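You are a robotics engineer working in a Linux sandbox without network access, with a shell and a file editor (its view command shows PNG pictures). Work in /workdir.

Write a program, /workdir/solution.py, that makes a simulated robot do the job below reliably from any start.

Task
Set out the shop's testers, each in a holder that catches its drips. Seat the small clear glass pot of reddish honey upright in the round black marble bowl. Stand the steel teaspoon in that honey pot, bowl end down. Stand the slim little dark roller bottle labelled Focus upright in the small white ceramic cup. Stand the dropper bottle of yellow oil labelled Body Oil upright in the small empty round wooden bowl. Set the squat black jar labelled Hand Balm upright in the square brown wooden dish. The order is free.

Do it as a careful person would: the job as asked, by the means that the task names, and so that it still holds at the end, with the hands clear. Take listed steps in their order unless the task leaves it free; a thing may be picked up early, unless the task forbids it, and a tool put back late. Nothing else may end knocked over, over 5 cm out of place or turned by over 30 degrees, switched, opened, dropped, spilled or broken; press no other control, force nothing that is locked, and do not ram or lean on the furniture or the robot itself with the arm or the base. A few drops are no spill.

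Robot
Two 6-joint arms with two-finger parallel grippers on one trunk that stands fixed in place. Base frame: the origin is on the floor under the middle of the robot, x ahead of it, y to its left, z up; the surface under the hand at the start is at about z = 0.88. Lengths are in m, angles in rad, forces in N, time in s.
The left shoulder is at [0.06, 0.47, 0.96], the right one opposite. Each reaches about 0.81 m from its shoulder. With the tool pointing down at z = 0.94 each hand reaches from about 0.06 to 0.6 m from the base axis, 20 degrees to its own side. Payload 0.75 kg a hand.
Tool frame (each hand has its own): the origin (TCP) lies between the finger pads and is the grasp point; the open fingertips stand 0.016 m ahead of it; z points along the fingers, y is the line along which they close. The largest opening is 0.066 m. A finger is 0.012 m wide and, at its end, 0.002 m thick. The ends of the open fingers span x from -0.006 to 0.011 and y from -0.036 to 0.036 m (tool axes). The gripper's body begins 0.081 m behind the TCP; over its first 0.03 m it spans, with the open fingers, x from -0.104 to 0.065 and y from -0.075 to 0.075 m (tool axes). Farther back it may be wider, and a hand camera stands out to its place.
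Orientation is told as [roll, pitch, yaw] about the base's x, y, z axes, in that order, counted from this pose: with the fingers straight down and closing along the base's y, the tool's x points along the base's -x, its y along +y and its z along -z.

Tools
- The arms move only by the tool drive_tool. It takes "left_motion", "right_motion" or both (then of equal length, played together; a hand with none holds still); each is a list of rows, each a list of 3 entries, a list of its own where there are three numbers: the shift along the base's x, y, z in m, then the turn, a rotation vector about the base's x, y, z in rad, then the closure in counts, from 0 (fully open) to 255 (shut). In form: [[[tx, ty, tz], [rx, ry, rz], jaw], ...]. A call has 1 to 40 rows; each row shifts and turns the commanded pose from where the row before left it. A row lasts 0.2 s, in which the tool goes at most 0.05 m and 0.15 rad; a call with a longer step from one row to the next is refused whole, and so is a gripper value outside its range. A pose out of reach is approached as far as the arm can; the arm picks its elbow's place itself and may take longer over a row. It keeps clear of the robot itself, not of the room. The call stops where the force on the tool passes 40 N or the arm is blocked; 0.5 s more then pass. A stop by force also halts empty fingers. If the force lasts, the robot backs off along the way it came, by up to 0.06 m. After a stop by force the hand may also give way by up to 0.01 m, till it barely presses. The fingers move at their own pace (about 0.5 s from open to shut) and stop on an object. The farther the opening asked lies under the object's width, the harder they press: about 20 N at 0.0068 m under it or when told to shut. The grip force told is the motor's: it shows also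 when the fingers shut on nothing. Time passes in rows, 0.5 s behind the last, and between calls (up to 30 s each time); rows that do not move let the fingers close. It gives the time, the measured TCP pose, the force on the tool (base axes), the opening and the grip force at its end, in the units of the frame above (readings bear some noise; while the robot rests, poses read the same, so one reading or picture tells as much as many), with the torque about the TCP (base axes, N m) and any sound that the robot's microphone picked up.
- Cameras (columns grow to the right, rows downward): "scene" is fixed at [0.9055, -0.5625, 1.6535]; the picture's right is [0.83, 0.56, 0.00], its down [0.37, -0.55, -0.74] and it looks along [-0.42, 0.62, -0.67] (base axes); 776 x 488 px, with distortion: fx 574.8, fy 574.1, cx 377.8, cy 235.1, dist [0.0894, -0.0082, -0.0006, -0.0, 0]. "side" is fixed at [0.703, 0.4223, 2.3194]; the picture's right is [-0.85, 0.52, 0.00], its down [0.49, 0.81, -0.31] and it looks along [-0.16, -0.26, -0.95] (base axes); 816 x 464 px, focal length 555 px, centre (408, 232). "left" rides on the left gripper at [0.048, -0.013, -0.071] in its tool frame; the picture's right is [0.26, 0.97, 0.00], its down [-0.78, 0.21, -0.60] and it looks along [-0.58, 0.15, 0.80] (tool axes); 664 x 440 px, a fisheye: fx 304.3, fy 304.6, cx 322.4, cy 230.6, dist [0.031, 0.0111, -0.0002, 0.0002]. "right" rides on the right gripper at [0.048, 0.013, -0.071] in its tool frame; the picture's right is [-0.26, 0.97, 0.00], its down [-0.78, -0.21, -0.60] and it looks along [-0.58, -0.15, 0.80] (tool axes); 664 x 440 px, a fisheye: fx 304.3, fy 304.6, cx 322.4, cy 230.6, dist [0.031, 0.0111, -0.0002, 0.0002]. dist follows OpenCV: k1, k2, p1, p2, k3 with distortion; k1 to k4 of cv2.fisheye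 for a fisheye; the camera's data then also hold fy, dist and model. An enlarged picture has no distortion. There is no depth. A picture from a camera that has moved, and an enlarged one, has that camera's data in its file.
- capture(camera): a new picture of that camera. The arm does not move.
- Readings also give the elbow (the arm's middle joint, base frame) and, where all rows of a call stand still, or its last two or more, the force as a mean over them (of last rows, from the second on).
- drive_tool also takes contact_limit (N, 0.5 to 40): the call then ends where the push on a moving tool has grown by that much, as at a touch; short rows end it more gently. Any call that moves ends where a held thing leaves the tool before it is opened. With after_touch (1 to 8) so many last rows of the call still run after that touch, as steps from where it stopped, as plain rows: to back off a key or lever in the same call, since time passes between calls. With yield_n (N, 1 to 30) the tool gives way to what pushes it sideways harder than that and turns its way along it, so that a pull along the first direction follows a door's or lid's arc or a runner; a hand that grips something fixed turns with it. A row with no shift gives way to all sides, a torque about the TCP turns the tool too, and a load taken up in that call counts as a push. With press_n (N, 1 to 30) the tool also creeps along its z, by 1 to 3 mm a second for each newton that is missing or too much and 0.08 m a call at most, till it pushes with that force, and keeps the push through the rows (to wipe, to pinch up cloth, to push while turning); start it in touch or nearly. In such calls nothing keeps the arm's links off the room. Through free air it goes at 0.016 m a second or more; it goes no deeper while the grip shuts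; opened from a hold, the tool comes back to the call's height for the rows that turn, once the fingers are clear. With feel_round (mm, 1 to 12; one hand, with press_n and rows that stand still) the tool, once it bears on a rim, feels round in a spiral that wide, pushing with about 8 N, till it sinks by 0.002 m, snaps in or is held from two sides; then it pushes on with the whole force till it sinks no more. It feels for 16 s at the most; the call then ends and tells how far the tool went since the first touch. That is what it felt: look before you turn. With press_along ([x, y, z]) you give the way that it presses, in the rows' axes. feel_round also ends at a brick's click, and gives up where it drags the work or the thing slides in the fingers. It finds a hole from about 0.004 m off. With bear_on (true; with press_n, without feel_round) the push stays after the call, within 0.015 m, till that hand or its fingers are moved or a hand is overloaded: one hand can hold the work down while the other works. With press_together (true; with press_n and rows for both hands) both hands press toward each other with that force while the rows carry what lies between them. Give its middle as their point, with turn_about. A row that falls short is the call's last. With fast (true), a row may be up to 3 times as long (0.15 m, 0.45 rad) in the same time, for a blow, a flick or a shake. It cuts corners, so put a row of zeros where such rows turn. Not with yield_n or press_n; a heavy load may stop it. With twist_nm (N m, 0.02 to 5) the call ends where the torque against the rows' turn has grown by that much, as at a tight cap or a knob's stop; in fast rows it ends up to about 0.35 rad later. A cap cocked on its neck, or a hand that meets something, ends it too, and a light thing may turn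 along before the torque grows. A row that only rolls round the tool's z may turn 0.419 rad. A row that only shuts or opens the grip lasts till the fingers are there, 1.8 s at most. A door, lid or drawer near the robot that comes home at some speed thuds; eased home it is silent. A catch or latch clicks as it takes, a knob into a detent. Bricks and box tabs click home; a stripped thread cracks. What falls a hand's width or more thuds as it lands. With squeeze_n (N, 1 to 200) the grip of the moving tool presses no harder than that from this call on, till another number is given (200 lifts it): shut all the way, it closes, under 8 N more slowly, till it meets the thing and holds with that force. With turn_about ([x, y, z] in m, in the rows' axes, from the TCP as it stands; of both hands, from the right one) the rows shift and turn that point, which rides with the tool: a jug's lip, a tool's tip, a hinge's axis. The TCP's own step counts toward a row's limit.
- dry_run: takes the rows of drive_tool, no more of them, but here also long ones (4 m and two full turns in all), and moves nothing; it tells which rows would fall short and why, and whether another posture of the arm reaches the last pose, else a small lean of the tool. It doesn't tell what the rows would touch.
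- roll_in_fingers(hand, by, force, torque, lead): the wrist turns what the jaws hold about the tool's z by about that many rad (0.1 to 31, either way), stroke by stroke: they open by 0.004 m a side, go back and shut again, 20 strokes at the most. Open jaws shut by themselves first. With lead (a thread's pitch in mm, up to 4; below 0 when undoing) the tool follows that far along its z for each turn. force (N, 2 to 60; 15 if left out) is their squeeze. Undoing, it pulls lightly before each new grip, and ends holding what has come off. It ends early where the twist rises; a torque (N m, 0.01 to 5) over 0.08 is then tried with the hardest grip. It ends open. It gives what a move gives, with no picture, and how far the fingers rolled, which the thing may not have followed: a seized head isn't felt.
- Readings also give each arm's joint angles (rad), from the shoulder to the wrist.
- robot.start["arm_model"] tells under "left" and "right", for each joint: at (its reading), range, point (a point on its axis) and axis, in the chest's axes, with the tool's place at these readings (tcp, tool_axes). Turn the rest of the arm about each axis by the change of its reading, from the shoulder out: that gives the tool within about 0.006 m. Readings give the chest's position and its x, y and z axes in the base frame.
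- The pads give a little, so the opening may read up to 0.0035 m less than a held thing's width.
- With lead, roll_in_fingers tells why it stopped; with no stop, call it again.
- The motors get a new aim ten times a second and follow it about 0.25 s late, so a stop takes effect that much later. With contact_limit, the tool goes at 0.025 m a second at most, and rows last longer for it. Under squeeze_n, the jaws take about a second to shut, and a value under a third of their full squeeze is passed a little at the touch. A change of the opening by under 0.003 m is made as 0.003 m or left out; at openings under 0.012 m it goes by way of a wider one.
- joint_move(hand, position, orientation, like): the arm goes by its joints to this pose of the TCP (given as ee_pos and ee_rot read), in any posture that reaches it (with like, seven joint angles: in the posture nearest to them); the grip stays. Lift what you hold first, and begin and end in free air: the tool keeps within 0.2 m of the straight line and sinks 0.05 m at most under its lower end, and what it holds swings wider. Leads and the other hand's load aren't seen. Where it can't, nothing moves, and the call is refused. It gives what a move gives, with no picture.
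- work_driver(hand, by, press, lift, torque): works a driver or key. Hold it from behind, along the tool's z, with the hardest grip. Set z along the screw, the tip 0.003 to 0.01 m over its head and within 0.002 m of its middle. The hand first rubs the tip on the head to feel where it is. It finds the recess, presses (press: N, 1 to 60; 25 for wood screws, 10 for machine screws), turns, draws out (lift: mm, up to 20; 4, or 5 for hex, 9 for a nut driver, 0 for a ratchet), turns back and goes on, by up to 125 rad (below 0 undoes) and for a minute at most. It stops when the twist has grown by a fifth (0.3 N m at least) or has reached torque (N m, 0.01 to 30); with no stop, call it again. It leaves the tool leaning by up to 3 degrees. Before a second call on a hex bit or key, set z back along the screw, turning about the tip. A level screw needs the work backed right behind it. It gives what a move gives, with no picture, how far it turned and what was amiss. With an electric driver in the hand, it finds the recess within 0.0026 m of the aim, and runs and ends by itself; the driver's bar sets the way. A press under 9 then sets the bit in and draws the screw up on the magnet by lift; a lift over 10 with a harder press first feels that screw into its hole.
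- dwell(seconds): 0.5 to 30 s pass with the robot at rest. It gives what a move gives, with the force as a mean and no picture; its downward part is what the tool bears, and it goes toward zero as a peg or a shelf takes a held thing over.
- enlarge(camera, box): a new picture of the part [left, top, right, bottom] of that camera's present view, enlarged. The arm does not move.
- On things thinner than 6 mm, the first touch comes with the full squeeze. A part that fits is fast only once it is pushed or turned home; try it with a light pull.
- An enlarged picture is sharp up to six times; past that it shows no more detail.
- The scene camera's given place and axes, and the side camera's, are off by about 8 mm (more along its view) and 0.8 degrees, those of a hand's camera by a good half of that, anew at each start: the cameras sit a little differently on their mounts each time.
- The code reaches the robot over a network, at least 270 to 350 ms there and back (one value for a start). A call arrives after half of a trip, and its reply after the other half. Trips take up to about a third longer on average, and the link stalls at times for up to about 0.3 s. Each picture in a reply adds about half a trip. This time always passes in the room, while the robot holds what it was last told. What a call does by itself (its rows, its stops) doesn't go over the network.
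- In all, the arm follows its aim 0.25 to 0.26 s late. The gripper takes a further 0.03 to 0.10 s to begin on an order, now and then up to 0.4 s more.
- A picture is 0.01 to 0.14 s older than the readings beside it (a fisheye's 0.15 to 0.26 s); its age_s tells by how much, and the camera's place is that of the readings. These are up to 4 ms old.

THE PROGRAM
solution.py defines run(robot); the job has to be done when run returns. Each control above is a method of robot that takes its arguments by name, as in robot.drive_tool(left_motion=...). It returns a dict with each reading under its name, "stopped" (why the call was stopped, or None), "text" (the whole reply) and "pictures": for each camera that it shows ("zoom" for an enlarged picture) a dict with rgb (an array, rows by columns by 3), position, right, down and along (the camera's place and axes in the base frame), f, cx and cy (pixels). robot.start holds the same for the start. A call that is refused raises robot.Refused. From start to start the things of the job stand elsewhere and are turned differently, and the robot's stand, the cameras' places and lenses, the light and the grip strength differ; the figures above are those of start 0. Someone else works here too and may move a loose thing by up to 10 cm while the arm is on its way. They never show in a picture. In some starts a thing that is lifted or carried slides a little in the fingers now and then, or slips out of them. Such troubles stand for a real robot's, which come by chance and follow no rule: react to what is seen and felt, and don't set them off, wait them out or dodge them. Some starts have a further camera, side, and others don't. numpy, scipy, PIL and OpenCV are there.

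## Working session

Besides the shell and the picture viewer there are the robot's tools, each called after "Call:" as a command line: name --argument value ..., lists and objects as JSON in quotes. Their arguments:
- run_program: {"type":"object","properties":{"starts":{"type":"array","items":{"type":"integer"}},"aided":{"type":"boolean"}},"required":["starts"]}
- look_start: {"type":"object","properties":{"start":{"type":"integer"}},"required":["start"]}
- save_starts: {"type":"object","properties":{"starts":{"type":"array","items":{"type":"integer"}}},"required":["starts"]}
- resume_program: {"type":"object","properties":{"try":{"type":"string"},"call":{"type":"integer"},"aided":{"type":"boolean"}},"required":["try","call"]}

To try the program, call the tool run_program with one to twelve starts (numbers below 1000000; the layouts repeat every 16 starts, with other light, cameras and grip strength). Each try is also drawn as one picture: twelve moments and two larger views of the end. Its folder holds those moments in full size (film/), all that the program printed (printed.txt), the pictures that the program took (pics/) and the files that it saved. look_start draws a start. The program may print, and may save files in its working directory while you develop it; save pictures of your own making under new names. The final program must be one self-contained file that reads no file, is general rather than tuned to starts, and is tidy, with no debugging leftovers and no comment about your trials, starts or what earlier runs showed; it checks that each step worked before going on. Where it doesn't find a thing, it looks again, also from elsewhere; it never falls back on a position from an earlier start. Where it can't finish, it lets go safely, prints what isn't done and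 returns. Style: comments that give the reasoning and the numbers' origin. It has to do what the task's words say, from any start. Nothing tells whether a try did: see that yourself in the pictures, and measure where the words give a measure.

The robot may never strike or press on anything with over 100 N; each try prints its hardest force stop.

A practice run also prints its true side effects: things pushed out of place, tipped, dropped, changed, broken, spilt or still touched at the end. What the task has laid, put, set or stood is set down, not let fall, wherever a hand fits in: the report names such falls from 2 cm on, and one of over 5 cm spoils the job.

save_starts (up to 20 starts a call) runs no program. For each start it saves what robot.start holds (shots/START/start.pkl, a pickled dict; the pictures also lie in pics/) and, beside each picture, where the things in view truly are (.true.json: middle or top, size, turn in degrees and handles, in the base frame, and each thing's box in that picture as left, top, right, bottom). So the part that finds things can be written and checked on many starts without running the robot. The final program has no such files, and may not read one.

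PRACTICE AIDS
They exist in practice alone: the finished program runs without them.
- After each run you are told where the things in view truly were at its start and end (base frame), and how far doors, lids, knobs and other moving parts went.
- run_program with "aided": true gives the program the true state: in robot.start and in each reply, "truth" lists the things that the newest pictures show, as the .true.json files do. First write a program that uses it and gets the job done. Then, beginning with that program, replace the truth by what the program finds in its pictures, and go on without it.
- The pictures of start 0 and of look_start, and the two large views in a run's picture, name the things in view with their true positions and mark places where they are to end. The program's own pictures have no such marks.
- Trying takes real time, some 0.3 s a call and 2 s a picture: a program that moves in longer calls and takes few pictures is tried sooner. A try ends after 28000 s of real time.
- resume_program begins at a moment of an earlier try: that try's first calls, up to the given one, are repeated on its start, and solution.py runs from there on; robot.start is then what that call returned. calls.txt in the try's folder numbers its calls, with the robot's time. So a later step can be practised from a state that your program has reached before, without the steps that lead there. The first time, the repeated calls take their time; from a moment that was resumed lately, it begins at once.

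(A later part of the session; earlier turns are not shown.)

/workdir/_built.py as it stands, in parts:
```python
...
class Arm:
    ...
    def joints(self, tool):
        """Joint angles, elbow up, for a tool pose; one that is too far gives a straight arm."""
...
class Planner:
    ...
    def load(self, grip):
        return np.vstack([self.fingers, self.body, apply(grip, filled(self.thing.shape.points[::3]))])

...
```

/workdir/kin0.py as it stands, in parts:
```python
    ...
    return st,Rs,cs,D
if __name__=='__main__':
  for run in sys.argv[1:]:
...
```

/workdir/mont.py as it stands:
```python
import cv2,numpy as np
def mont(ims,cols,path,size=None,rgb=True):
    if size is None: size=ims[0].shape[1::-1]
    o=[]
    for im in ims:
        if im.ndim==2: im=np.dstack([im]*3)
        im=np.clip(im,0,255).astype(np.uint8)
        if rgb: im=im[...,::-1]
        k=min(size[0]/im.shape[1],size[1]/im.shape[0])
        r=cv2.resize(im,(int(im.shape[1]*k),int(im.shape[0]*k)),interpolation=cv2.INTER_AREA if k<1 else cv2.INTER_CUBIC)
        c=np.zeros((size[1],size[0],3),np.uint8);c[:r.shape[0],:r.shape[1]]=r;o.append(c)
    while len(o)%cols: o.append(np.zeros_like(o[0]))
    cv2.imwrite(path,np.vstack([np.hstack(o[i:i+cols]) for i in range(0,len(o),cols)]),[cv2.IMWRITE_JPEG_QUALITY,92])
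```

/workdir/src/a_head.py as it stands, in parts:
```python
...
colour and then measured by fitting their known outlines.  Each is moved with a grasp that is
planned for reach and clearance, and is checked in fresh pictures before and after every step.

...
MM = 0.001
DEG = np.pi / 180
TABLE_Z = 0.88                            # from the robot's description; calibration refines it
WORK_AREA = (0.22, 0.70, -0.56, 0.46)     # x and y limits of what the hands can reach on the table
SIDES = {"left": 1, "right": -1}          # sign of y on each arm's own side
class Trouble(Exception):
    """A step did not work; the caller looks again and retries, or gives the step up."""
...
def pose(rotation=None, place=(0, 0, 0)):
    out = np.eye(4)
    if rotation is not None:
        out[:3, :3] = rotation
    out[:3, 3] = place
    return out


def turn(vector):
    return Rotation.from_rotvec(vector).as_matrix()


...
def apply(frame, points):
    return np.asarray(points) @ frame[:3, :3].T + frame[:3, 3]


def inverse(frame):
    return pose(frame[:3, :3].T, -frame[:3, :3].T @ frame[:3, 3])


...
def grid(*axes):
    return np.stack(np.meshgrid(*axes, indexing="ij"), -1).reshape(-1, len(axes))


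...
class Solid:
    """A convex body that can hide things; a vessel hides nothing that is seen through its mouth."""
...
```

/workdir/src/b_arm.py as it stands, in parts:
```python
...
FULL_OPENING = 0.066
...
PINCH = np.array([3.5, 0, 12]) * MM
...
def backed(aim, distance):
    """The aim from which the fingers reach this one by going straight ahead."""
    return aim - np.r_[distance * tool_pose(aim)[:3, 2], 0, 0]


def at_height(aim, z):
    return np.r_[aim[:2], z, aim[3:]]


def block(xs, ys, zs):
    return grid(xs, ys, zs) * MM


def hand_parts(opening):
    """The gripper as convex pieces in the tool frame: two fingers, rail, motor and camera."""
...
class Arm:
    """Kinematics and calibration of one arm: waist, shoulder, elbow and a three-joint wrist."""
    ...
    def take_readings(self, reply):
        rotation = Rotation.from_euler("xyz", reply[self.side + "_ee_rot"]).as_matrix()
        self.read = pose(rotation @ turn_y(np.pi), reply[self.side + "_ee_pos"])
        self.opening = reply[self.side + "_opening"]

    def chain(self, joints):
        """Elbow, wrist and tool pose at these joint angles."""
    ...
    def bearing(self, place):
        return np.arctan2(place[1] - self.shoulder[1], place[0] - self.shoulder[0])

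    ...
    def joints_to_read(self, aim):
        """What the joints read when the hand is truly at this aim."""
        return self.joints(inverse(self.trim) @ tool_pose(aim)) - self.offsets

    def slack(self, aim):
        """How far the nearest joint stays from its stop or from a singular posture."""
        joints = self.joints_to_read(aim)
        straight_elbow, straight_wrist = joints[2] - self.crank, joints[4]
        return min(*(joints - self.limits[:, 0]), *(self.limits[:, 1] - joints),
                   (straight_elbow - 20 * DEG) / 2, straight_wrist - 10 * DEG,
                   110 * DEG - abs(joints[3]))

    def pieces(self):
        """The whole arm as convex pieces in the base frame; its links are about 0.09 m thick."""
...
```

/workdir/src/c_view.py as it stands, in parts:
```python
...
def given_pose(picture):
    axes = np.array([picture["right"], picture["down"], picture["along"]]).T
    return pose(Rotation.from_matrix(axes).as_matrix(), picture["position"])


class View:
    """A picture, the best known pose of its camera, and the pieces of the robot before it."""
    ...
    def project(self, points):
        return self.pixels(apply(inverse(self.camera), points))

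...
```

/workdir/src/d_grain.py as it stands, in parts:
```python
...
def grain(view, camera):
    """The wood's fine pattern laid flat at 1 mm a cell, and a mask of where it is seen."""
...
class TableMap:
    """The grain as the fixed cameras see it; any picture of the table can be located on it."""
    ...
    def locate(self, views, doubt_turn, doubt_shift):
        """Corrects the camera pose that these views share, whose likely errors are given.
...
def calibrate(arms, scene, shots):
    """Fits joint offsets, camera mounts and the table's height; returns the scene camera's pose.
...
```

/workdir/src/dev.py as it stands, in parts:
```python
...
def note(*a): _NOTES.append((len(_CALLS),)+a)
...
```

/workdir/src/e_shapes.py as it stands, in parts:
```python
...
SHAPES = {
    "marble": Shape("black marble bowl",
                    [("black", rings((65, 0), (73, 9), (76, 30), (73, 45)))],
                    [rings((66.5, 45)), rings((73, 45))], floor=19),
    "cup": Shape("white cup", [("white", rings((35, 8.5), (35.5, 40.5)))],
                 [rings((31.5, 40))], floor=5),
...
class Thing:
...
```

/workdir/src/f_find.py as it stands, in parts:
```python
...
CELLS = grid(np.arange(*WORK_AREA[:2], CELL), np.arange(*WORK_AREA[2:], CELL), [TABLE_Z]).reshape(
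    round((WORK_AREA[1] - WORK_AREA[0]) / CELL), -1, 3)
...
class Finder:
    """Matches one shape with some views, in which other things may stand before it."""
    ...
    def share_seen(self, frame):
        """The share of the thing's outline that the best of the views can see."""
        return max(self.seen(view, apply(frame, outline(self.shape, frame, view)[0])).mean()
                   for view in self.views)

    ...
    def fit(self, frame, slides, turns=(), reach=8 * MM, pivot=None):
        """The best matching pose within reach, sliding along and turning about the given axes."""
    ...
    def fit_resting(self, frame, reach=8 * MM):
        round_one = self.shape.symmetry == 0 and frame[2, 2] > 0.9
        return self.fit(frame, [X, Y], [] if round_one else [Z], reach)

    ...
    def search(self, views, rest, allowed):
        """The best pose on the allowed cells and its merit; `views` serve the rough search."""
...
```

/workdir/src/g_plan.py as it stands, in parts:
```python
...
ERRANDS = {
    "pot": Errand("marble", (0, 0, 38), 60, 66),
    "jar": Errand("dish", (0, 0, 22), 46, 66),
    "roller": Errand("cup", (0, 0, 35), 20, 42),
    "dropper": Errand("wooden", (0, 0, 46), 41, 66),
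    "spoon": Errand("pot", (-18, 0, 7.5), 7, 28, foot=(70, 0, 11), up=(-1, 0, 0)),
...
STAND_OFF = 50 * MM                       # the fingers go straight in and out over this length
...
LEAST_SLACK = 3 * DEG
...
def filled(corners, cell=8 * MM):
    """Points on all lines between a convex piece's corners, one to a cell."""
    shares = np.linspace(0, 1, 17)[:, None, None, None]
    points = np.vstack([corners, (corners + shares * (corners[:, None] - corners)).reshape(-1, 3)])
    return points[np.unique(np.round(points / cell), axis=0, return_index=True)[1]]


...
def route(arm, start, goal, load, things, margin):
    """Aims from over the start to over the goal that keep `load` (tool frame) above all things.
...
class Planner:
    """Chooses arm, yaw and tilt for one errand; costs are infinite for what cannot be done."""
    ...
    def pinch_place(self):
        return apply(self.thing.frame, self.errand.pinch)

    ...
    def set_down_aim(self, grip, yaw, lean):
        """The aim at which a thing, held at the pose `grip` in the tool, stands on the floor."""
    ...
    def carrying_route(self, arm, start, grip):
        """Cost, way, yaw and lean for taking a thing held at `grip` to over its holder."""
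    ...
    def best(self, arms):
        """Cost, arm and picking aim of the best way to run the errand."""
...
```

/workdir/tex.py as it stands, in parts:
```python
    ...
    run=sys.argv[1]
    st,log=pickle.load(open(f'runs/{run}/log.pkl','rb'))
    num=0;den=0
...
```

```bash
cd /workdir; cat > src/h_job.py <<'E'
# ---------------------------------------------------------------------------------------------
# The job
# ---------------------------------------------------------------------------------------------

# Calibration aims of the left arm: x, y, z, yaw from its bearing, tilt.  They look at the table
# from over 0.17 m up, which clears the tallest tester, and move every joint.  The right arm's
# are mirrored.
SURVEY_AIMS = np.array([(0.33, 0.33, 1.10, -0.5, 0), (0.36, 0.10, 1.11, 0.9, 0),
                        (0.42, 0.06, 1.06, 0, 0.6), (0.45, 0.20, 1.06, 1.9, 0),
                        (0.36, 0.20, 1.05, -0.7, 0.4)])
PARKING_AIM = np.array([0.12, 0.20, 1.10, 0, 0])      # off the table, out of the other arm's way
CRUISING_Z = TABLE_Z + 0.145              # over the tallest tester standing in its holder
TRIES = 4


def own_aim(arm, listed):
    aim = listed * [1, SIDES[arm.side], 1, SIDES[arm.side], 1]
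    aim[3] += arm.bearing(aim)
    return aim


class Shop:
    def __init__(self, robot):
        self.robot = robot
        self.arms = [Arm(side, robot.start) for side in SIDES]
        self.fixed = {name: View(picture, given_pose(picture))
                      for name, picture in robot.start["pictures"].items() if name not in SIDES}
        self.things = {name: Thing(name) for name in SHAPES}
        self.map = None
        self.held = None

    # ----- moving

    def drive(self, arm, way, step=30 * MM, **options):
        """Moves the hand through some aims, in rows of at most `step`.

        The rows are counted from where the hand is, so the command keeps its lead over it.
        """
        rows, last = [], arm.read
        for aim in way:
            wanted = arm.chain(arm.joints_to_read(aim))[2]
            shift = wanted[:3, 3] - last[:3, 3]
            spin = Rotation.from_matrix(wanted[:3, :3] @ last[:3, :3].T).as_rotvec()
            count = int(max(np.linalg.norm(shift), np.linalg.norm(spin) / 4) / step) + 1
            rows += [[list(shift / count), list(spin / count), arm.jaw]] * count
            last = wanted
        self.play(arm, rows + [[[0, 0, 0], [0, 0, 0], arm.jaw]], **options)
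        note("drive", arm.side, way[-1], arm.aim)

    def play(self, arm, rows, **options):
        for first in range(0, len(rows), 40):
            reply = self.robot.drive_tool(**{arm.side + "_motion": rows[first:first + 40]}, **options)
            for each in self.arms:
                each.take_readings(reply)
            if reply["stopped"]:
                raise Trouble(f"the {arm.side} hand was stopped: {reply['stopped']}")

    def glide(self, arm, goal, stride=12 * MM, tolerance=0.7 * MM):
        """Goes straight to an aim in short calls, each making up for what the last fell short."""
        count = int(np.linalg.norm(goal[:3] - arm.aim[:3]) / stride) + 1
        for aim in np.linspace(arm.aim, goal, count + 1)[1:]:
            self.drive(arm, [aim], 8 * MM)
        for _ in range(4):
            error = goal - arm.aim
            if np.linalg.norm(error[:3]) < tolerance and np.abs(error[3:]).max() < DEG:
                break
            self.drive(arm, [goal], 8 * MM)

    def travel(self, arm, goal, step=30 * MM):
        """Takes the empty hand to an aim, over everything on the table."""
        hand = np.vstack([filled(part) for part in hand_parts(FULL_OPENING)])
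        way = route(arm, arm.aim, goal, hand, self.known(), 25 * MM)
        if way is None:
            raise Trouble(f"the {arm.side} hand finds no way")
        self.drive(arm, way, step)

    def park(self, arm):
        aim = own_aim(arm, PARKING_AIM)
        if np.linalg.norm(aim[:3] - arm.aim[:3]) > 40 * MM:
            self.travel(arm, aim)

    def set_jaws(self, arm, opening, step=FULL_OPENING):
        """Changes the opening by `step` a row, and waits till the fingers are there."""
        count = int(abs(opening - arm.opening) / step) + 1
        jaws = [int(np.clip(round(255 * (1 - width / FULL_OPENING)), 0, 255))
                for width in np.linspace(arm.opening, opening, count + 1)[1:]]
        arm.jaw = jaws[-1]
        self.play(arm, [[[0, 0, 0], [0, 0, 0], jaw] for jaw in jaws + [arm.jaw] * 2])

    # ----- looking

    def known(self, but=None):
        return [t for t in self.things.values() if t.frame is not None and t is not but]

    def zoom(self, name, points):
        """A fixed camera's enlarged view of some points, or None if it cannot see them."""
        whole = self.fixed[name]
        pixels = np.clip(whole.project(points), 0, whole.size)
        box = np.r_[pixels.min(0), pixels.max(0)].astype(int)
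        if (box[2:] - box[:2]).min() < 24:
            return None
        picture = self.robot.enlarge(camera=name, box=box.tolist())["pictures"]["zoom"]
        return View(picture, whole.camera, [p for arm in self.arms for p in arm.pieces()])

    def tiles(self, name):
        """The work area in three enlarged views."""
        edges = np.linspace(*WORK_AREA[2:], 4)
        views = [self.zoom(name, grid(WORK_AREA[:2], ys, [TABLE_Z])) for ys in zip(edges, edges[1:])]
        return [view for view in views if view]

    def hand_view(self, arm, picture):
        """A hand camera's view, placed by the arm's model and then by the table's grain."""
        modelled = arm.modelled(given_pose(picture) @ inverse(arm.given_mount))
        view = View(picture, arm.trim @ modelled @ arm.mount)
        fingers = hand_parts(arm.opening)[:2]
        view.robot = [Solid(apply(arm.trim @ modelled, points)) for points in fingers]
        before = view.camera
        ok = self.map.locate([view], 0.25 * DEG, 1.5 * MM)
        note("trim", ok and len(ok[0]), apply(view.camera @ inverse(arm.mount), PINCH) - apply(before @ inverse(arm.mount), PINCH))
        return view, view.camera @ inverse(modelled @ arm.mount)

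    def look(self, arm, points):
        """Fresh views of some points by the fixed cameras, and by the hand that works there."""
        views = [self.zoom(name, points) for name in self.fixed]
        if arm:
            picture = self.robot.capture(camera=arm.side)["pictures"][arm.side]
            arm.read = given_pose(picture) @ inverse(arm.given_mount)
            view, arm.trim = self.hand_view(arm, picture)
            views.append(view)
        views = [view for view in views if view]
        note("look", [(v.picture, v.camera, [s.points for s in v.robot]) for v in views],
             {t.name: t.frame for t in self.known()})
        return views

    def look_wide(self, arm=None):
        places = np.array([thing.frame[:3, 3] for thing in self.known()])
        return self.look(arm, np.vstack([places + corner for corner in
                                         block((-80, 80), (-80, 80), (0, 60))]))

    def look_close(self, arm, thing):
        return self.look(arm, thing.frame[:3, 3] + block((-70, 70), (-70, 70), (0, 130)))

    def get_bearings(self):
        """Calibrates the arms and cameras on the table's grain, then finds the things."""
        for arm in self.arms:
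            self.park(arm)
        pictures = []
        for arm in self.arms:
            for listed in SURVEY_AIMS:
                self.drive(arm, np.linspace(arm.aim, own_aim(arm, listed), 8)[1:])
                pictures.append((arm, self.robot.capture(camera=arm.side)["pictures"][arm.side]))
            self.park(arm)
        tiles = {name: self.tiles(name) for name in self.fixed}
        self.map = TableMap(tiles["scene"])
        shots = []
        for arm, picture in pictures:
            view = View(picture, given_pose(picture))
            matches = self.map.locate([view], 3 * DEG, 10 * MM)
            if matches:
                shots.append((arm, view, *matches))
        note("shots", len(shots))
        self.fixed["scene"].camera = calibrate(self.arms, self.fixed["scene"].camera, shots)
        for view in tiles["scene"]:
            view.camera = self.fixed["scene"].camera
        self.map = TableMap(tiles["scene"])
        if "side" in tiles:
            if self.map.locate(tiles["side"], 0.8 * DEG, 8 * MM):
                self.fixed["side"].camera = tiles["side"][0].camera
            else:
                del self.fixed["side"], tiles["side"]
        tiles = sum(tiles.values(), [])
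        self.map = TableMap(tiles)
        views = tiles + [self.hand_view(arm, picture)[0] for arm, picture in pictures]
        note("look", [(v.picture, v.camera, [s.points for s in v.robot]) for v in views], {})
        note("calibration", [(a.offsets, a.mount, a.trim) for a in self.arms], {n: v.camera for n, v in self.fixed.items()}, self.map.pattern.astype(np.float16), self.map.mask.astype(bool))
        for thing in self.things.values():
            finder = Finder(thing.shape, views, self.known(thing))
            merit, frame = finder.search(tiles, np.eye(4), np.ones(CELLS.shape[:2], bool))
            if merit > 0.35:
                thing.frame = frame

    def follow(self, views, things):
        """Brings the poses of things at rest up to date; returns how far one has moved at most."""
        moved = 0
        for thing in things:
            finder = Finder(thing.shape, views, self.known(thing))
            share = finder.share_seen(thing.frame)
            if share < 0.5:
                note("follow", thing.name, share)
                continue
            frame = finder.fit_resting(thing.frame, 4 * MM)
            quality = finder.quality(frame)
            note("follow", thing.name, share, quality, frame[:3, 3] - thing.frame[:3, 3])
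            if quality < 0.3:
                near = np.linalg.norm(CELLS[..., :2] - thing.frame[:2, 3], axis=-1) < 0.13
                merit, frame = finder.search(views, np.eye(4), near)
                note("searched", thing.name, merit, frame)
                if merit < 0.4:
                    continue
            moved = max(moved, np.linalg.norm(frame[:3, 3] - thing.frame[:3, 3]))
            thing.frame = frame
        return moved

    # ----- errands

    def pick(self, arm, planner, aim):
        thing, errand = planner.thing, planner.errand
        self.set_jaws(arm, errand.opening)
        outside = backed(aim, STAND_OFF)
        height = max(z for z in np.linspace(outside[2], max(outside[2], CRUISING_Z), 12)
                     if z == outside[2] or arm.slack(at_height(outside, z)) > LEAST_SLACK)
        self.travel(arm, at_height(outside, height))
        if self.follow(self.look_wide(arm), self.known()) > 6 * MM:
            raise Trouble("something has been moved")
        for distance in (STAND_OFF, 22 * MM, 0):
            aim = np.r_[planner.pinch_place(), aim[3:]]
            self.glide(arm, backed(aim, distance), 20 * MM if distance == STAND_OFF else 11 * MM)
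            if self.follow(self.look_close(arm, thing), [thing]) > 6 * MM:
                raise Trouble(f"the {thing.shape.title} has been moved")
        self.set_jaws(arm, max(errand.width - 10 * MM, 0), 4 * MM)
        self.set_jaws(arm, 0)
        note("gripped", thing.name, arm.opening)
        if not errand.width - 6 * MM < arm.opening < errand.width + 3 * MM:
            raise Trouble(f"the fingers have missed the {thing.shape.title}")
        self.held = thing
        grip = inverse(arm.tool) @ thing.frame
        grip[1, 3] -= apply(grip, errand.pinch)[1]    # the jaws centre it
        return grip

    def check_grip(self, arm, thing, grip, views):
        """The thing's pose in the hand, which may have slid along or turned between the pads."""
        errand = ERRANDS[thing.name]
        if arm.opening < errand.width - 6 * MM:
            raise Trouble(f"the {thing.shape.title} has slipped out")
        tool = arm.tool
        finder = Finder(thing.shape, views, self.known(thing))
        thing.frame = finder.fit(tool @ grip, [tool[:3, 0], tool[:3, 2]], [tool[:3, 1]], 10 * MM,
                                 errand.pinch)
        new = inverse(tool) @ thing.frame
        note("in hand", thing.name, arm.opening, finder.quality(thing.frame), apply(new, errand.pinch) - apply(grip, errand.pinch), Rotation.from_matrix(new[:3, :3] @ grip[:3, :3].T).as_rotvec()[1], thing.frame)
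        return new

    def carry(self, arm, planner, grip):
        thing = planner.thing
        self.glide(arm, at_height(arm.aim, arm.aim[2] + 18 * MM), 20 * MM, 4 * MM)
        thing.frame = arm.tool @ grip
        views = self.look_wide(arm)
        grip = self.check_grip(arm, thing, grip, views)
        self.follow(views, self.known(thing))
        planner = Planner(thing, self.things)
        cost, way, yaw, lean = planner.carrying_route(arm, arm.aim, grip)
        if way is None:
            raise Trouble(f"no way to carry the {thing.shape.title}")
        self.drive(arm, way, 20 * MM)
        thing.frame = arm.tool @ grip
        views = self.look_wide(arm)
        grip = self.check_grip(arm, thing, grip, views)
        if self.follow(views, self.known(thing)) > 6 * MM:
            return self.carry(arm, planner, grip)
        return grip, yaw, lean

    def put_down(self, arm, planner, grip, yaw, lean):
        thing, holder = planner.thing, planner.holder
        for height in (arm.aim[2] - planner.set_down_aim(grip, yaw, lean)[2], 10 * MM):
            aim = planner.set_down_aim(grip, yaw, lean)
            self.glide(arm, at_height(aim, aim[2] + height), 15 * MM)
            thing.frame = arm.tool @ grip
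            views = self.look_close(arm, holder)
            grip = self.check_grip(arm, thing, grip, views)
            self.follow(views, [holder])
        aim = planner.set_down_aim(grip, yaw, lean)
        self.glide(arm, at_height(aim, aim[2] + 6 * MM))
        short = 0
        while short < 5 * MM and arm.aim[2] > aim[2] - 6 * MM:
            wanted = arm.aim[2] - 2 * MM
            self.drive(arm, [at_height(aim, wanted)])
            short += arm.aim[2] - wanted
            note("sink", arm.aim[2] - aim[2], short)
        thing.frame = arm.tool @ grip
        self.set_jaws(arm, planner.errand.opening, 4 * MM)
        self.held = None
        outside = backed(arm.aim, STAND_OFF)
        self.glide(arm, outside, 13 * MM, 4 * MM)
        if thing.name != "spoon":
            thing.frame = pose(place=[*thing.frame[:2, 3], holder.frame[2, 3] + holder.shape.floor])
        self.follow(self.look_close(arm, holder), [holder] + [thing] * (thing.name != "spoon"))

    def run_errand(self, name):
        planner = Planner(self.things[name], self.things)
        cost, arm, aim = planner.best(self.arms)
        note("plan", name, cost, arm and arm.side, aim)
        if arm is None:
            raise Trouble(f"no way to take the {planner.thing.shape.title}")
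        for other in self.arms:
            if other is not arm:
                self.park(other)
        grip = self.pick(arm, planner, aim)
        self.put_down(arm, planner, *self.carry(arm, planner, grip))

    def work(self):
        for name in ERRANDS:
            for _ in range(3):
                try:
                    self.run_errand(name)
                    break
                except Trouble as trouble:
                    print(name, trouble)
                    if self.held or "moved" not in str(trouble):
                        self.look_wide()
                        return
        for arm in self.arms:
            self.park(arm)
        self.look_wide()


def run(robot):
    shop = Shop(robot)
    shop.get_bearings()
    shop.work()
E
cat > build.sh <<'E'
cd /workdir/src; cat a_head.py b_arm.py c_view.py d_grain.py e_shapes.py f_find.py g_plan.py h_job.py dev.py > ../solution.py; cd ..; python -c "import ast;ast.parse(open('solution.py').read())"
E
sh build.sh
```

```text
(no output)
```

Call:
run_program --starts '[0,2]'

```text
start 0: the program ran to its end; ended at 659 s after 442 calls; force stops 0; side effects: none; picture: runs/005_start0/film.png
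truly, at the start (base frame, m): glass honey pot middle [0.294, 0.081, 0.914], turned 113.0 degrees; black marble bowl top [0.483, 0.052, 0.899], turned -2.0 degrees; roller bottle middle [0.33, -0.07, 0.909], turned -90.0 degrees; cup top [0.508, -0.086, 0.885], turned 55.0 degrees; dropper bottle middle [0.34, 0.18, 0.923], turned -90.0 degrees; small bowl top [0.465, 0.222, 0.887], turned -2.0 degrees; hand balm jar middle [0.31, -0.18, 0.899], turned -90.0 degrees; square wooden dish top [0.45, -0.262, 0.886], turned 95.0 degrees; teaspoon middle [0.37, -0.016, 0.887], turned 92.0 degrees; honey pot top [0.294, 0.081, 0.885], turned 113.0 degrees; carved pedestal tray middle [0.811, 0.291, 0.984], turned -120.0 degrees; small black cap middle [0.33, -0.07, 0.94], turned -90.0 degrees; dropper cap middle [0.34, 0.18, 0.944], turned -90.0 degrees; salve jar lid middle [0.31, -0.18, 0.915], turned -90.0 degrees; small wooden bowl middle [0.465, 0.222, 0.901], turned -2.0 degrees; square wooden dish middle [0.45, -0.262, 0.89], turned 95.0 degrees
truly, at the end (base frame, m): glass honey pot middle [0.482, 0.052, 0.933], turned 106.0 degrees; black marble bowl top [0.483, 0.052, 0.899], turned -2.0 degrees; roller bottle middle [0.503, -0.092, 0.914], turned -108.0 degrees; cup top [0.503, -0.091, 0.885], turned 53.0 degrees; dropper bottle middle [0.467, 0.22, 0.93], turned -76.0 degrees; small bowl top [0.465, 0.222, 0.887], turned -1.0 degrees; hand balm jar middle [0.449, -0.262, 0.905], turned -112.0 degrees; square wooden dish top [0.45, -0.263, 0.886], turned 93.0 degrees; teaspoon middle [0.503, 0.049, 0.959], turned 169.0 degrees; honey pot top [0.482, 0.052, 0.904], turned 106.0 degrees; carved pedestal tray middle [0.811, 0.291, 0.984], turned -120.0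 degrees; dropper cap middle [0.467, 0.22, 0.951], turned -76.0 degrees; salve jar lid middle [0.449, -0.262, 0.921], turned -112.0 degrees; square wooden dish middle [0.45, -0.263, 0.89], turned 93.0 degrees; small wooden bowl middle [0.465, 0.222, 0.901], turned -1.0 degrees; small black cap middle [0.503, -0.092, 0.945], turned -108.0 degrees
truly, parts that move: right pine drawer slides from 0 (shut) to 100 (open) mm: 90 at the start, 90 to 90 on the way, 90 at the end

start 2: the program ran to its end; ended at 637 s after 438 calls; force stops 0; side effects: none; picture: runs/005_start2/film.png
truly, at the start (base frame, m): glass honey pot middle [0.317, 0.05, 0.914], turned -112.0 degrees; black marble bowl top [0.476, 0.011, 0.899], turned -99.0 degrees; roller bottle middle [0.33, -0.12, 0.909], turned -90.0 degrees; cup top [0.449, -0.163, 0.885], turned 17.0 degrees; dropper bottle middle [0.34, 0.13, 0.923], turned -90.0 degrees; small bowl top [0.444, 0.217, 0.887], turned 35.0 degrees; hand balm jar middle [0.31, -0.23, 0.899], turned -90.0 degrees; square wooden dish top [0.373, -0.374, 0.886], turned -91.0 degrees; teaspoon middle [0.306, -0.065, 0.887], turned 177.0 degrees; honey pot top [0.317, 0.05, 0.885], turned -112.0 degrees; carved pedestal tray middle [0.811, 0.241, 0.984], turned -120.0 degrees; small black cap middle [0.33, -0.12, 0.94], turned -90.0 degrees; dropper cap middle [0.34, 0.13, 0.944], turned -90.0 degrees; salve jar lid middle [0.31, -0.23, 0.915], turned -90.0 degrees; white ceramic cup middle [0.449, -0.163, 0.9], turned 17.0 degrees; black marble bowl middle [0.476, 0.011, 0.902], turned -99.0 degrees
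truly, at the end (base frame, m): glass honey pot middle [0.466, 0.01, 0.933], turned -126.0 degrees; black marble bowl top [0.476, 0.011, 0.899], turned -99.0 degrees; roller bottle middle [0.443, -0.167, 0.914], turned -105.0 degrees; cup top [0.442, -0.168, 0.885], turned 16.0 degrees; dropper bottle middle [0.447, 0.216, 0.93], turned -72.0 degrees; small bowl top [0.444, 0.217, 0.887], turned 35.0 degrees; hand balm jar middle [0.373, -0.377, 0.905], turned -119.0 degrees; square wooden dish top [0.372, -0.378, 0.886], turned -94.0 degrees; teaspoon middle [0.486, 0.012, 0.959], turned -172.0 degrees; honey pot top [0.466, 0.01, 0.904], turned -126.0 degrees; carved pedestal tray middle [0.811, 0.241, 0.984], turned -120.0 degrees; dropper cap middle [0.447, 0.216, 0.951], turned -72.0 degrees; salve jar lid middle [0.373, -0.377, 0.921], turned -119.0 degrees; small black cap middle [0.443, -0.167, 0.945], turned -105.0 degrees; square wooden dish middle [0.372, -0.378, 0.89], turned -94.0 degrees; small wooden bowl middle [0.444, 0.217, 0.901], turned 35.0 degrees
```

View /workdir/runs/005_start0/film.png

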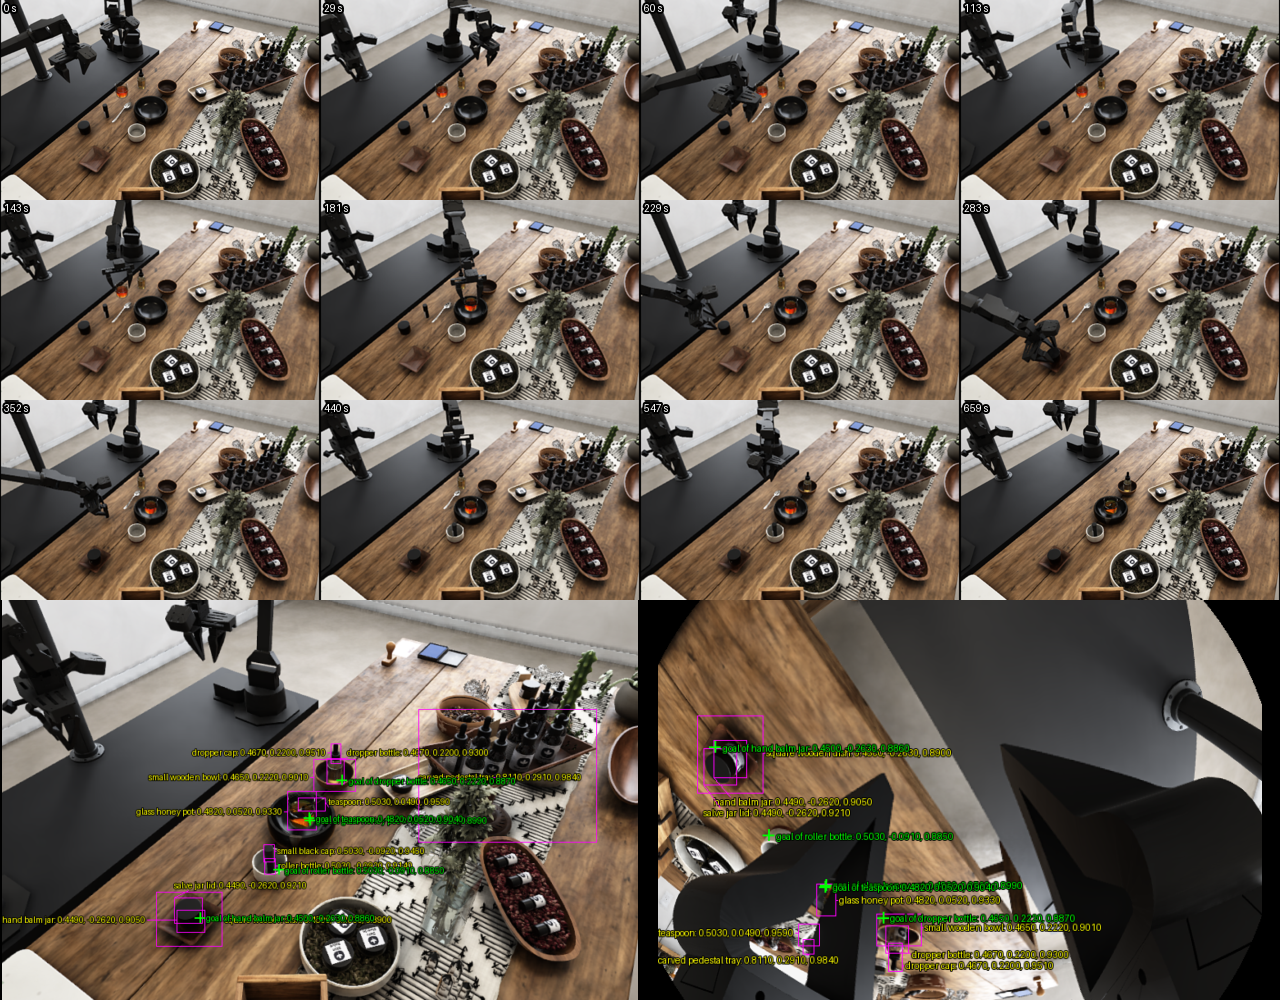

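```bash
cd /workdir; cat > lg.py <<'E'
import pickle,sys,numpy as np
np.set_printoptions(precision=1,suppress=True,linewidth=200)
start,calls,notes=pickle.load(open(f'runs/{sys.argv[1]}/log.pkl','rb'))
kinds=sys.argv[2].split(',') if len(sys.argv)>2 else None
lo,hi=(int(sys.argv[3]),int(sys.argv[4])) if len(sys.argv)>3 else (0,1e9)
for n in notes:
    i,k=n[:2]
    if not lo<=i<=hi or (kinds and k not in kinds and kinds!=['all']): continue
    if k=='drive':
        r=calls[i-1][2]; e=n[4]-n[3]
        print(i,'drv',n[2][0],len(calls[i-1][1][n[2]+'_motion']),(n[3][:3]*1e3).round(0),'err',e[:3]*1e3,np.degrees(e[3:]),'F',np.array(r[n[2]+'_force']).round(0))
    elif k=='trim': print(i,k,n[2],n[3]*1e3)
    elif k=='follow': print(i,k,n[2],*[f'{x:.2f}' for x in n[3:5]],n[5]*1e3 if len(n)>5 else '')
    elif k=='in hand': print(i,k,n[2],f'{n[3]*1e3:.1f} q{n[4]:.2f}',n[5]*1e3,f'{np.degrees(n[6]):.1f}')
    elif k=='sink': print(i,k,f'{n[2]*1e3:.1f} {n[3]*1e3:.1f}')
    elif k=='search': print(i,k,n[2],[m for m,p in sorted(n[3],key=lambda e:-e[0])][:3])
    elif k=='searched': print(i,k,n[2],f'{n[3]:.2f}',n[4] is not None and n[4][:3,3]*1e3)
    elif k=='plan': print(i,k,n[2],f'{n[3]:.1f}',n[4],n[5] is not None and (n[5][:3]*1e3,np.degrees(n[5][3:])))
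    elif k in('look','calibration'): pass
    else: print(i,*n[1:])
E
python lg.py 005_start0 all 0 120
```

```text
1 drv l 22 [ 120.  200. 1101.] err [ 0.5 -2.6  0.7] [ 0.2 -1.1] F [  3. -13.   7.]
2 drv r 22 [ 120. -200. 1100.] err [ 0.3  1.9 -1.2] [-0.6 -1.1] F [ 4. 14.  8.]
3 drv l 15 [ 330.  330. 1100.] err [-3.2  4.1  3.8] [-0.4  1. ] F [-11.   4.  -8.]
5 drv l 15 [ 360.  100. 1110.] err [ 3.2 -0.2 -3.4] [0.2 0.1] F [-13.  18. -13.]
7 drv l 15 [ 420.   60. 1060.] err [ -0.1  -2.9 -17.5] [ 0.  -2.3] F [ 14. -16.   5.]
9 drv l 22 [ 450.  200. 1060.] err [2.6 0.4 4.2] [-0.5  3.8] F [ 18. -13.   6.]
11 drv l 29 [ 360.  200. 1050.] err [-2.4  2.4  6.7] [-0.5 -2.3] F [12. -9.  3.]
13 drv l 22 [ 120.  200. 1100.] err [-0.9  2.   3.6] [-0.  -0.1] F [ 1.  3. -8.]
14 drv r 15 [ 330. -330. 1100.] err [-4.  -3.6  2.4] [0.2 0.7] F [-11.  -5.  -8.]
16 drv r 15 [ 360. -100. 1110.] err [ 4.   1.  -1.5] [0.4 0.1] F [-13. -17. -12.]
18 drv r 15 [ 420.  -60. 1060.] err [  1.9   3.6 -20.7] [-0.2 -2.3] F [14. 17.  4.]
20 drv r 22 [ 450. -200. 1060.] err [ 1.3 -0.9  5.2] [0.3 3.7] F [23. 17. 11.]
22 drv r 29 [ 360. -200. 1050.] err [-1.2 -1.   8. ] [ 0.4 -2. ] F [10.  8.  3.]
24 drv r 22 [ 120. -200. 1100.] err [-2.6 -1.3  4.5] [ 0.8 -0.3] F [ 0. -3. -9.]
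30 shots 10
30 trim 872 [ 0.8 -0.3 -0.1]
30 trim 1015 [ 1.  -0.1 -0. ]
30 trim 597 [ 0.3 -0.1  0.1]
30 trim 733 [ 1.1 -0.  -0.7]
30 trim 520 [ 0.3 -0.2 -0.3]
30 trim 826 [-0.  -0.   0.2]
30 trim 769 [-0.2  0.3  0.1]
30 trim 325 [ 0.5 -0.4 -0.8]
30 trim 661 [ 0.1  0.7 -0.3]
30 trim 450 [ 0.7 -0.4 -0.1]
30 search black marble bowl [0.93, 0.2, 0.09]
30 search white cup [1.12, 0.16, 0.09]
30 search wooden bowl [0.83, 0.1, 0.04]
30 search wooden dish [0.68, 0.18, 0.11]
30 search honey pot [0.6, 0.0, 0.0]
30 search Hand Balm jar [1.0, 0.11, 0.1]
30 search Body Oil bottle [0.77, 0.04, 0.04]
30 search Focus roller [1.11, 0.13, 0.12]
30 search teaspoon [1.13, 0.33, 0.32]
30 plan pot 4.7 left (array([295.5,  78. , 918. ]), array([-39.,  30.]))
32 drv l 22 [ 276.   94. 1029.] err [-2.4  0.6  3.9] [-0.5  0.2] F [-1.  2.  6.]
35 trim 560 [-0.3 -0.9  1. ]
35 follow marble 1.00 1.13 [0. 0. 0.]
35 follow cup 1.00 1.20 [0. 0. 0.]
35 follow wooden 1.00 1.08 [0. 0. 0.]
35 follow dish 1.00 0.75 [0.  0.3 0. ]
35 follow pot 1.00 0.72 [0.3 0.  0. ]
35 follow jar 1.00 0.99 [-0.3  0.   0. ]
35 follow dropper 1.00 0.89 [0.3 0.3 0. ]
35 follow roller 1.00 1.17 [-0.3  0.   0. ]
35 follow spoon 1.00 1.01 [-0.3 -0.6  0. ]
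36 drv l 4 [ 275.   94. 1015.] err [0.9 0.1 1.2] [0.6 0.5] F [ 1. -0.  6.]
37 drv l 4 [275.  94. 997.] err [-1.5 -1.8 -0.2] [-0.2 -0.1] F [-0. -1.  6.]
38 drv l 4 [276.  94. 979.] err [0.  0.4 0.4] [-0.4 -0.1] F [-1. -1.  6.]
39 drv l 4 [276.  94. 961.] err [ 1.6  0.9 -1.4] [0.2 0.1] F [-0.  4.  3.]
40 drv l 2 [276.  94. 961.] err [ 0.6  1.3 -1.8] [ 0.2 -0.2] F [-2.  7.  1.]
41 drv l 2 [276.  94. 961.] err [-0.5 -0.1 -1.6] [-0.  -0.2] F [ 1. -2.  3.]
42 drv l 2 [276.  94. 961.] err [-0.9 -0.2 -1.8] [-0.2 -0.2] F [-1.  3. -1.]
43 drv l 2 [276.  94. 961.] err [-0.2  0.4 -1.6] [ 0.4 -0.2] F [ 1.  2. -2.]
46 trim 309 [-0.5 -0.2  0.2]
46 follow pot 1.00 0.62 [0.  0.3 0. ]
47 drv l 3 [280.  91. 952.] err [-1.8 -0.9  6.5] [-0.1  0.6] F [-3.  4.  4.]
48 drv l 3 [283.  88. 945.] err [0.3 0.1 1.2] [0.1 0. ] F [-3.  2.  4.]
49 drv l 3 [287.  85. 937.] err [ 0.1 -0.2 -1.5] [-0.2 -0.2] F [-2.  3.  4.]
50 drv l 2 [287.  85. 937.] err [ 0.2 -0.2 -1.6] [-0.2 -0.2] F [-2.  2. -0.]
51 drv l 2 [287.  85. 937.] err [ 1.6  0.8 -1.3] [0.4 0.1] F [-0.  3.  0.]
52 drv l 2 [287.  85. 937.] err [-0.1  0.3 -1.8] [ 0.  -0.2] F [ 0. -1.  1.]
53 drv l 2 [287.  85. 937.] err [-0.9 -0.1 -2. ] [ 0.1 -0.3] F [ 1. -6.  1.]
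56 trim 191 [-0.6 -0.1 -0.4]
56 follow pot 1.00 0.62 [-0.3 -0.3  0. ]
57 drv l 3 [291.  82. 926.] err [-2.   0.5  5.5] [-0.1  0.4] F [-4.  8.  2.]
58 drv l 3 [296.  78. 918.] err [-0.3  1.1 -0.4] [-0.1  0. ] F [-6. 11.  0.]
59 drv l 2 [296.  78. 918.] err [0.6 0.1 0. ] [-0.  -0.1] F [-7. 10.  0.]
62 trim 124 [ 0.2 -0.2 -0.2]
62 follow pot 1.00 0.58 [ 0.  -0.3  0. ]
64 gripped pot 0.0586
65 drv l 4 [298.  77. 936.] err [ -1.3   1.8 -14.3] [ 0.1 -1.6] F [ 0.  2. -9.]
66 drv l 3 [298.  77. 936.] err [-1.5 -1.2 -4.7] [-0.4 -0.8] F [  1.  -1. -11.]
67 drv l 2 [298.  77. 936.] err [ 0.5 -1.1  1.7] [-0.   0.2] F [ 4. -7. -9.]
70 trim 193 [0.1 0.  0.3]
70 in hand pot 58.6 q0.60 [-1.1 -0.  -1.7] -2.0
70 follow marble 1.00 1.15 [0.3 0.  0. ]
70 follow cup 1.00 1.12 [ 0.  -0.3  0. ]
70 follow wooden 1.00 1.03 [0.3 0.3 0. ]
70 follow dish 1.00 0.75 [0. 0. 0.]
70 follow jar 1.00 0.94 [0. 0. 0.]
70 follow dropper 1.00 0.80 [0. 0. 0.]
70 follow roller 1.00 1.09 [0. 0. 0.]
70 follow spoon 1.00 1.09 [-0.3  0.   0. ]
71 drv l 23 [486.  45. 976.] err [ 0.6 -2.1  9.4] [-0.1  1.4] F [-16.  15.  -7.]
74 trim 253 [ 1.1  1.8 -1.5]
74 in hand pot 58.6 q0.41 [0.  0.  0.5] -0.4
74 follow marble 0.84 1.13 [0.  0.3 0. ]
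74 follow cup 1.00 1.26 [0.  0.3 0. ]
74 follow wooden 1.00 1.12 [0. 0. 0.]
74 follow dish 1.00 0.75 [0. 0. 0.]
74 follow jar 1.00 0.94 [0. 0. 0.]
74 follow dropper 0.19 
74 follow roller 1.00 1.07 [0. 0. 0.]
74 follow spoon 1.00 1.08 [0. 0. 0.]
75 drv l 3 [486.  46. 984.] err [1.2 1.4 0.7] [0.1 0.3] F [-15.  16.  -7.]
76 drv l 2 [486.  46. 984.] err [-0.6 -0.1  0.3] [ 0.1 -0.2] F [-14.  14.  -7.]
79 trim 273 [-0.3  0.2 -0.1]
79 in hand pot 58.6 q0.40 [0.  0.  1.5] 2.2
79 follow marble 0.84 1.11 [0. 0. 0.]
80 drv l 3 [485.  46. 972.] err [-0.7 -1.4  0.7] [ 0.1 -0.3] F [ 4. -6.  3.]
81 drv l 3 [485.  46. 959.] err [ 0.5 -0.4 -6.6] [-0.4 -0.4] F [ 7. -8.  2.]
82 drv l 2 [485.  46. 947.] err [ 0.2  0.3 -5.6] [ 0.2 -0.7] F [ 11. -11.   0.]
83 drv l 2 [485.  46. 947.] err [ 0.6 -0.4 -6.6] [ 0.2 -0.4] F [ 15. -15.  -0.]
84 drv l 2 [485.  46. 947.] err [-0.3  0.1 -5.7] [-0.2 -0.3] F [ 18. -18.  -2.]
85 drv l 2 [485.  46. 947.] err [-1.5  1.2 -2.9] [-0.1 -0.7] F [ 11. -11.  -5.]
86 drv l 2 [485.  46. 947.] err [ 0.3 -0.3  0.2] [-0.2  0.2] F [ 9. -9. -6.]
89 trim 211 [ 0.2 -0.1  0.2]
89 in hand pot 58.6 q0.44 [-1.2  0.   1.3] -2.2
89 follow marble 0.84 1.08 [0. 0. 0.]
90 drv l 3 [484.  48. 943.] err [ 0.1  0.6 10.7] [0.3 1.2] F [-5.  7. -8.]
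91 drv l 3 [484.  48. 943.] err [ 0.1  0.7 12.7] [-0.   1.1] F [-10.  11.  -6.]
92 drv l 3 [484.  48. 943.] err [0.  0.3 1.7] [-0.1  0.1] F [-14.  15.  -5.]
93 drv l 2 [484.  48. 943.] err [0.1 0.1 1.6] [-0.1  0.1] F [-10.  11.  -2.]
94 drv l 2 [484.  48. 943.] err [0.  0.2 0.6] [-0.  0.] F [-6.  8. -0.]
95 drv l 2 [484.  48. 942.] err [ 0.9 -0.8  0.9] [0.1 0.2] F [-1.  2.  2.]
95 sink 5.5 0.9
96 drv l 2 [484.  48. 941.] err [ 0.7 -0.6 -0.3] [-0.   0.2] F [ 3. -3.  4.]
96 sink 3.2 0.6
97 drv l 2 [484.  48. 939.] err [ 0.1 -0.  -0.7] [-0.   0.1] F [-2.  2.  1.]
97 sink 0.5 -0.1
98 drv l 2 [484.  48. 936.] err [-0.   0.1  1.9] [0. 0.] F [-0.  1.  4.]
98 sink 0.3 1.8
99 drv l 2 [484.  48. 936.] err [ 0.4 -0.3  1.8] [0.  0.2] F [-2.  2.  5.]
99 sink 0.2 3.6
100 drv l 2 [484.  48. 936.] err [ 0.5 -0.9  2. ] [0.  0.4] F [ 0. -0.  5.]
100 sink 0.2 5.6
102 drv l 3 [480.  51. 948.] err [  0.   -0.1 -17. ] [-0.1 -1.5] F [ 12. -11.  -0.]
103 drv l 5 [476.  55. 959.] err [-0.1  0.  -7.8] [ 0.  -0.9] F [ 12. -10.  -2.]
104 drv l 4 [472.  59. 970.] err [ 0.8 -1.2  1.2] [0.1 0. ] F [ 15. -14.   0.]
105 drv l 3 [468.  63. 981.] err [ 0.1 -0.5  2.9] [0.1 0.2] F [ 16. -16.   1.]
108 trim 369 [ 0.1 -0.   0.5]
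108 follow marble 1.00 1.12 [0. 0. 0.]
108 follow pot 1.00 0.53 [-1.2  1.2  0. ]
108 plan jar 3.1 right (array([ 308.5, -183.5,  902. ]), array([49.1, 30. ]))
109 drv l 22 [ 120.  200. 1100.] err [ 0.2 -5.1 19.6] [-0.   1.6] F [  2. -11.   5.]
111 drv r 22 [ 292. -202. 1029.] err [-1.2  0.4  1. ] [-0. -0.] F [3. 5. 6.]
114 trim 510 [-0.  -0.5 -0.1]
114 follow marble 1.00 1.04 [ 0.  -0.3  0. ]
114 follow cup 1.00 1.20 [0. 0. 0.]
114 follow wooden 1.00 0.98 [0. 0. 0.]
114 follow dish 1.00 0.70 [ 0.  -0.3  0. ]
114 follow pot 1.00 0.53 [0.  0.3 0. ]
114 follow jar 1.00 0.90 [0.5 0.3 0. ]
114 follow dropper 1.00 0.80 [-0.3 -0.3  0. ]
114 follow roller 1.00 1.08 [0. 0. 0.]
114 follow spoon 1.00 1.06 [0. 0. 0.]
115 drv r 4 [ 291. -203. 1013.] err [0.5 0.5 3.9] [-0.1  0.6] F [ 1. -1.  7.]
116 drv r 4 [ 291. -203.  996.] err [ 0.3 -1.  -0.3] [0.1 0.2] F [ 0. -2.  6.]
117 drv r 4 [ 292. -202.  979.] err [ 0.6 -0.4  0.1] [ 0.1 -0. ] F [-1. -3.  4.]
118 drv r 4 [ 292. -202.  962.] err [0.5 0.8 0.9] [ 0.2 -0. ] F [ 1. -2.  8.]
119 drv r 4 [ 293. -202.  945.] err [-1.1  0.4 -0.4] [-0.1  0.1] F [-1.  1.  7.]
120 drv r 2 [ 293. -202.  945.] err [-0.1 -0.9 -2.2] [-0.2 -0.2] F [-5. -6.  0.]
```

```bash
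cd /workdir; cat > fr.py <<'E'
from off import *
S=load(); globals().update({k:v for k,v in S.__dict__.items() if k[0]!='_'})
import matplotlib; matplotlib.use('Agg'); import matplotlib.pyplot as plt
def series(run,side):
    start,calls,notes=pickle.load(open(f'runs/{run}/log.pkl','rb'))
    a=Arm(side,start); C=a.read.copy(); R=[]; q0=a.joints(a.read)
    for i,(n,k,r) in enumerate(calls):
        if n!='drive_tool' or side+'_motion' not in k: continue
        for sh,sp,j in k[side+'_motion']: C=pose(turn(sp)@C[:3,:3],C[:3,3]+sh)
        a.take_readings(r); q=a.joints(a.read); R.append((i+1,a.joints(C),q,q-q0,a.read.copy(),r[side+'_finger_force'])); q0=q
    return a,R
if __name__=='__main__':
    fig,ax=plt.subplots(6,1,figsize=(14,12))
    a,R=series(sys.argv[1],sys.argv[2])
    for j in range(6):
        lead=np.array([r[1][j]-r[2][j] for r in R])/DEG; d=np.array([r[3][j] for r in R])/DEG
        ax[j].plot(lead,'k-',lw=.4); ax[j].scatter(range(len(R)),lead,c=np.where(d>.05,'r',np.where(d<-.05,'b','0.7')),s=10+20*np.minimum(abs(d),2)); ax[j].grid()
    plt.tight_layout(); plt.savefig('v/fr.png',dpi=80)
E
python -c "import matplotlib" && python fr.py 005_start0 right
```

```text
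Traceback (most recent call last):
  File "<string>", line 1, in <module>
    import matplotlib
ModuleNotFoundError: No module named 'matplotlib'
```

```bash
cd /workdir; python - <<'E'
s=open('fr.py').read()
s=s.replace("import matplotlib; matplotlib.use('Agg'); import matplotlib.pyplot as plt\n","")
s=s[:s.index("if __name__")]+'''def plot(panels,name,W=1300,H=170):
    ims=[]
    for x,y,c,title in panels:
        im=np.full((H,W,3),255,np.uint8); x=np.array(x,float); y=np.array(y); lo,hi=y.min()-.05,y.max()+.05
        P=np.c_[40+(x-x.min())/(np.ptp(x)+1e-9)*(W-50),H-5-(y-lo)/(hi-lo)*(H-10)].astype(int)
        st=[s for s in (.1,.2,.5,1,2,5,10,20) if (hi-lo)/s<8][0]
        for g in np.arange(np.ceil(lo/st)*st,hi,st):
            v=int(H-5-(g-lo)/(hi-lo)*(H-10)); cv2.line(im,(40,v),(W,v),(220,220,220)); cv2.putText(im,f'{g:.1f}',(0,v+4),0,.4,(0,0,0))
        for p,k in zip(P,c): cv2.circle(im,tuple(map(int,p)),3,k,-1)
        cv2.putText(im,title+f' x {x.min():.1f}..{x.max():.1f}',(50,12),0,.45,(0,0,0)); cv2.line(im,(0,H-1),(W,H-1),(0,0,0)); ims.append(im)
    cv2.imwrite(name,np.vstack(ims))
col=lambda d:[(0,0,255) if v>.1 else (255,0,0) if v<-.1 else (170,170,170) for v in d]
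if __name__=='__main__':
    a,R=series(sys.argv[1],sys.argv[2])
    plot([(range(len(R)),np.array([r[1][j]-r[2][j] for r in R])/DEG,col([r[3][j]/DEG for r in R]),f'joint {j}') for j in range(6)],'v/fr.png')
'''
open('fr.py','w').write(s)
E
python fr.py 005_start0 right
```

```text
(no output)
```

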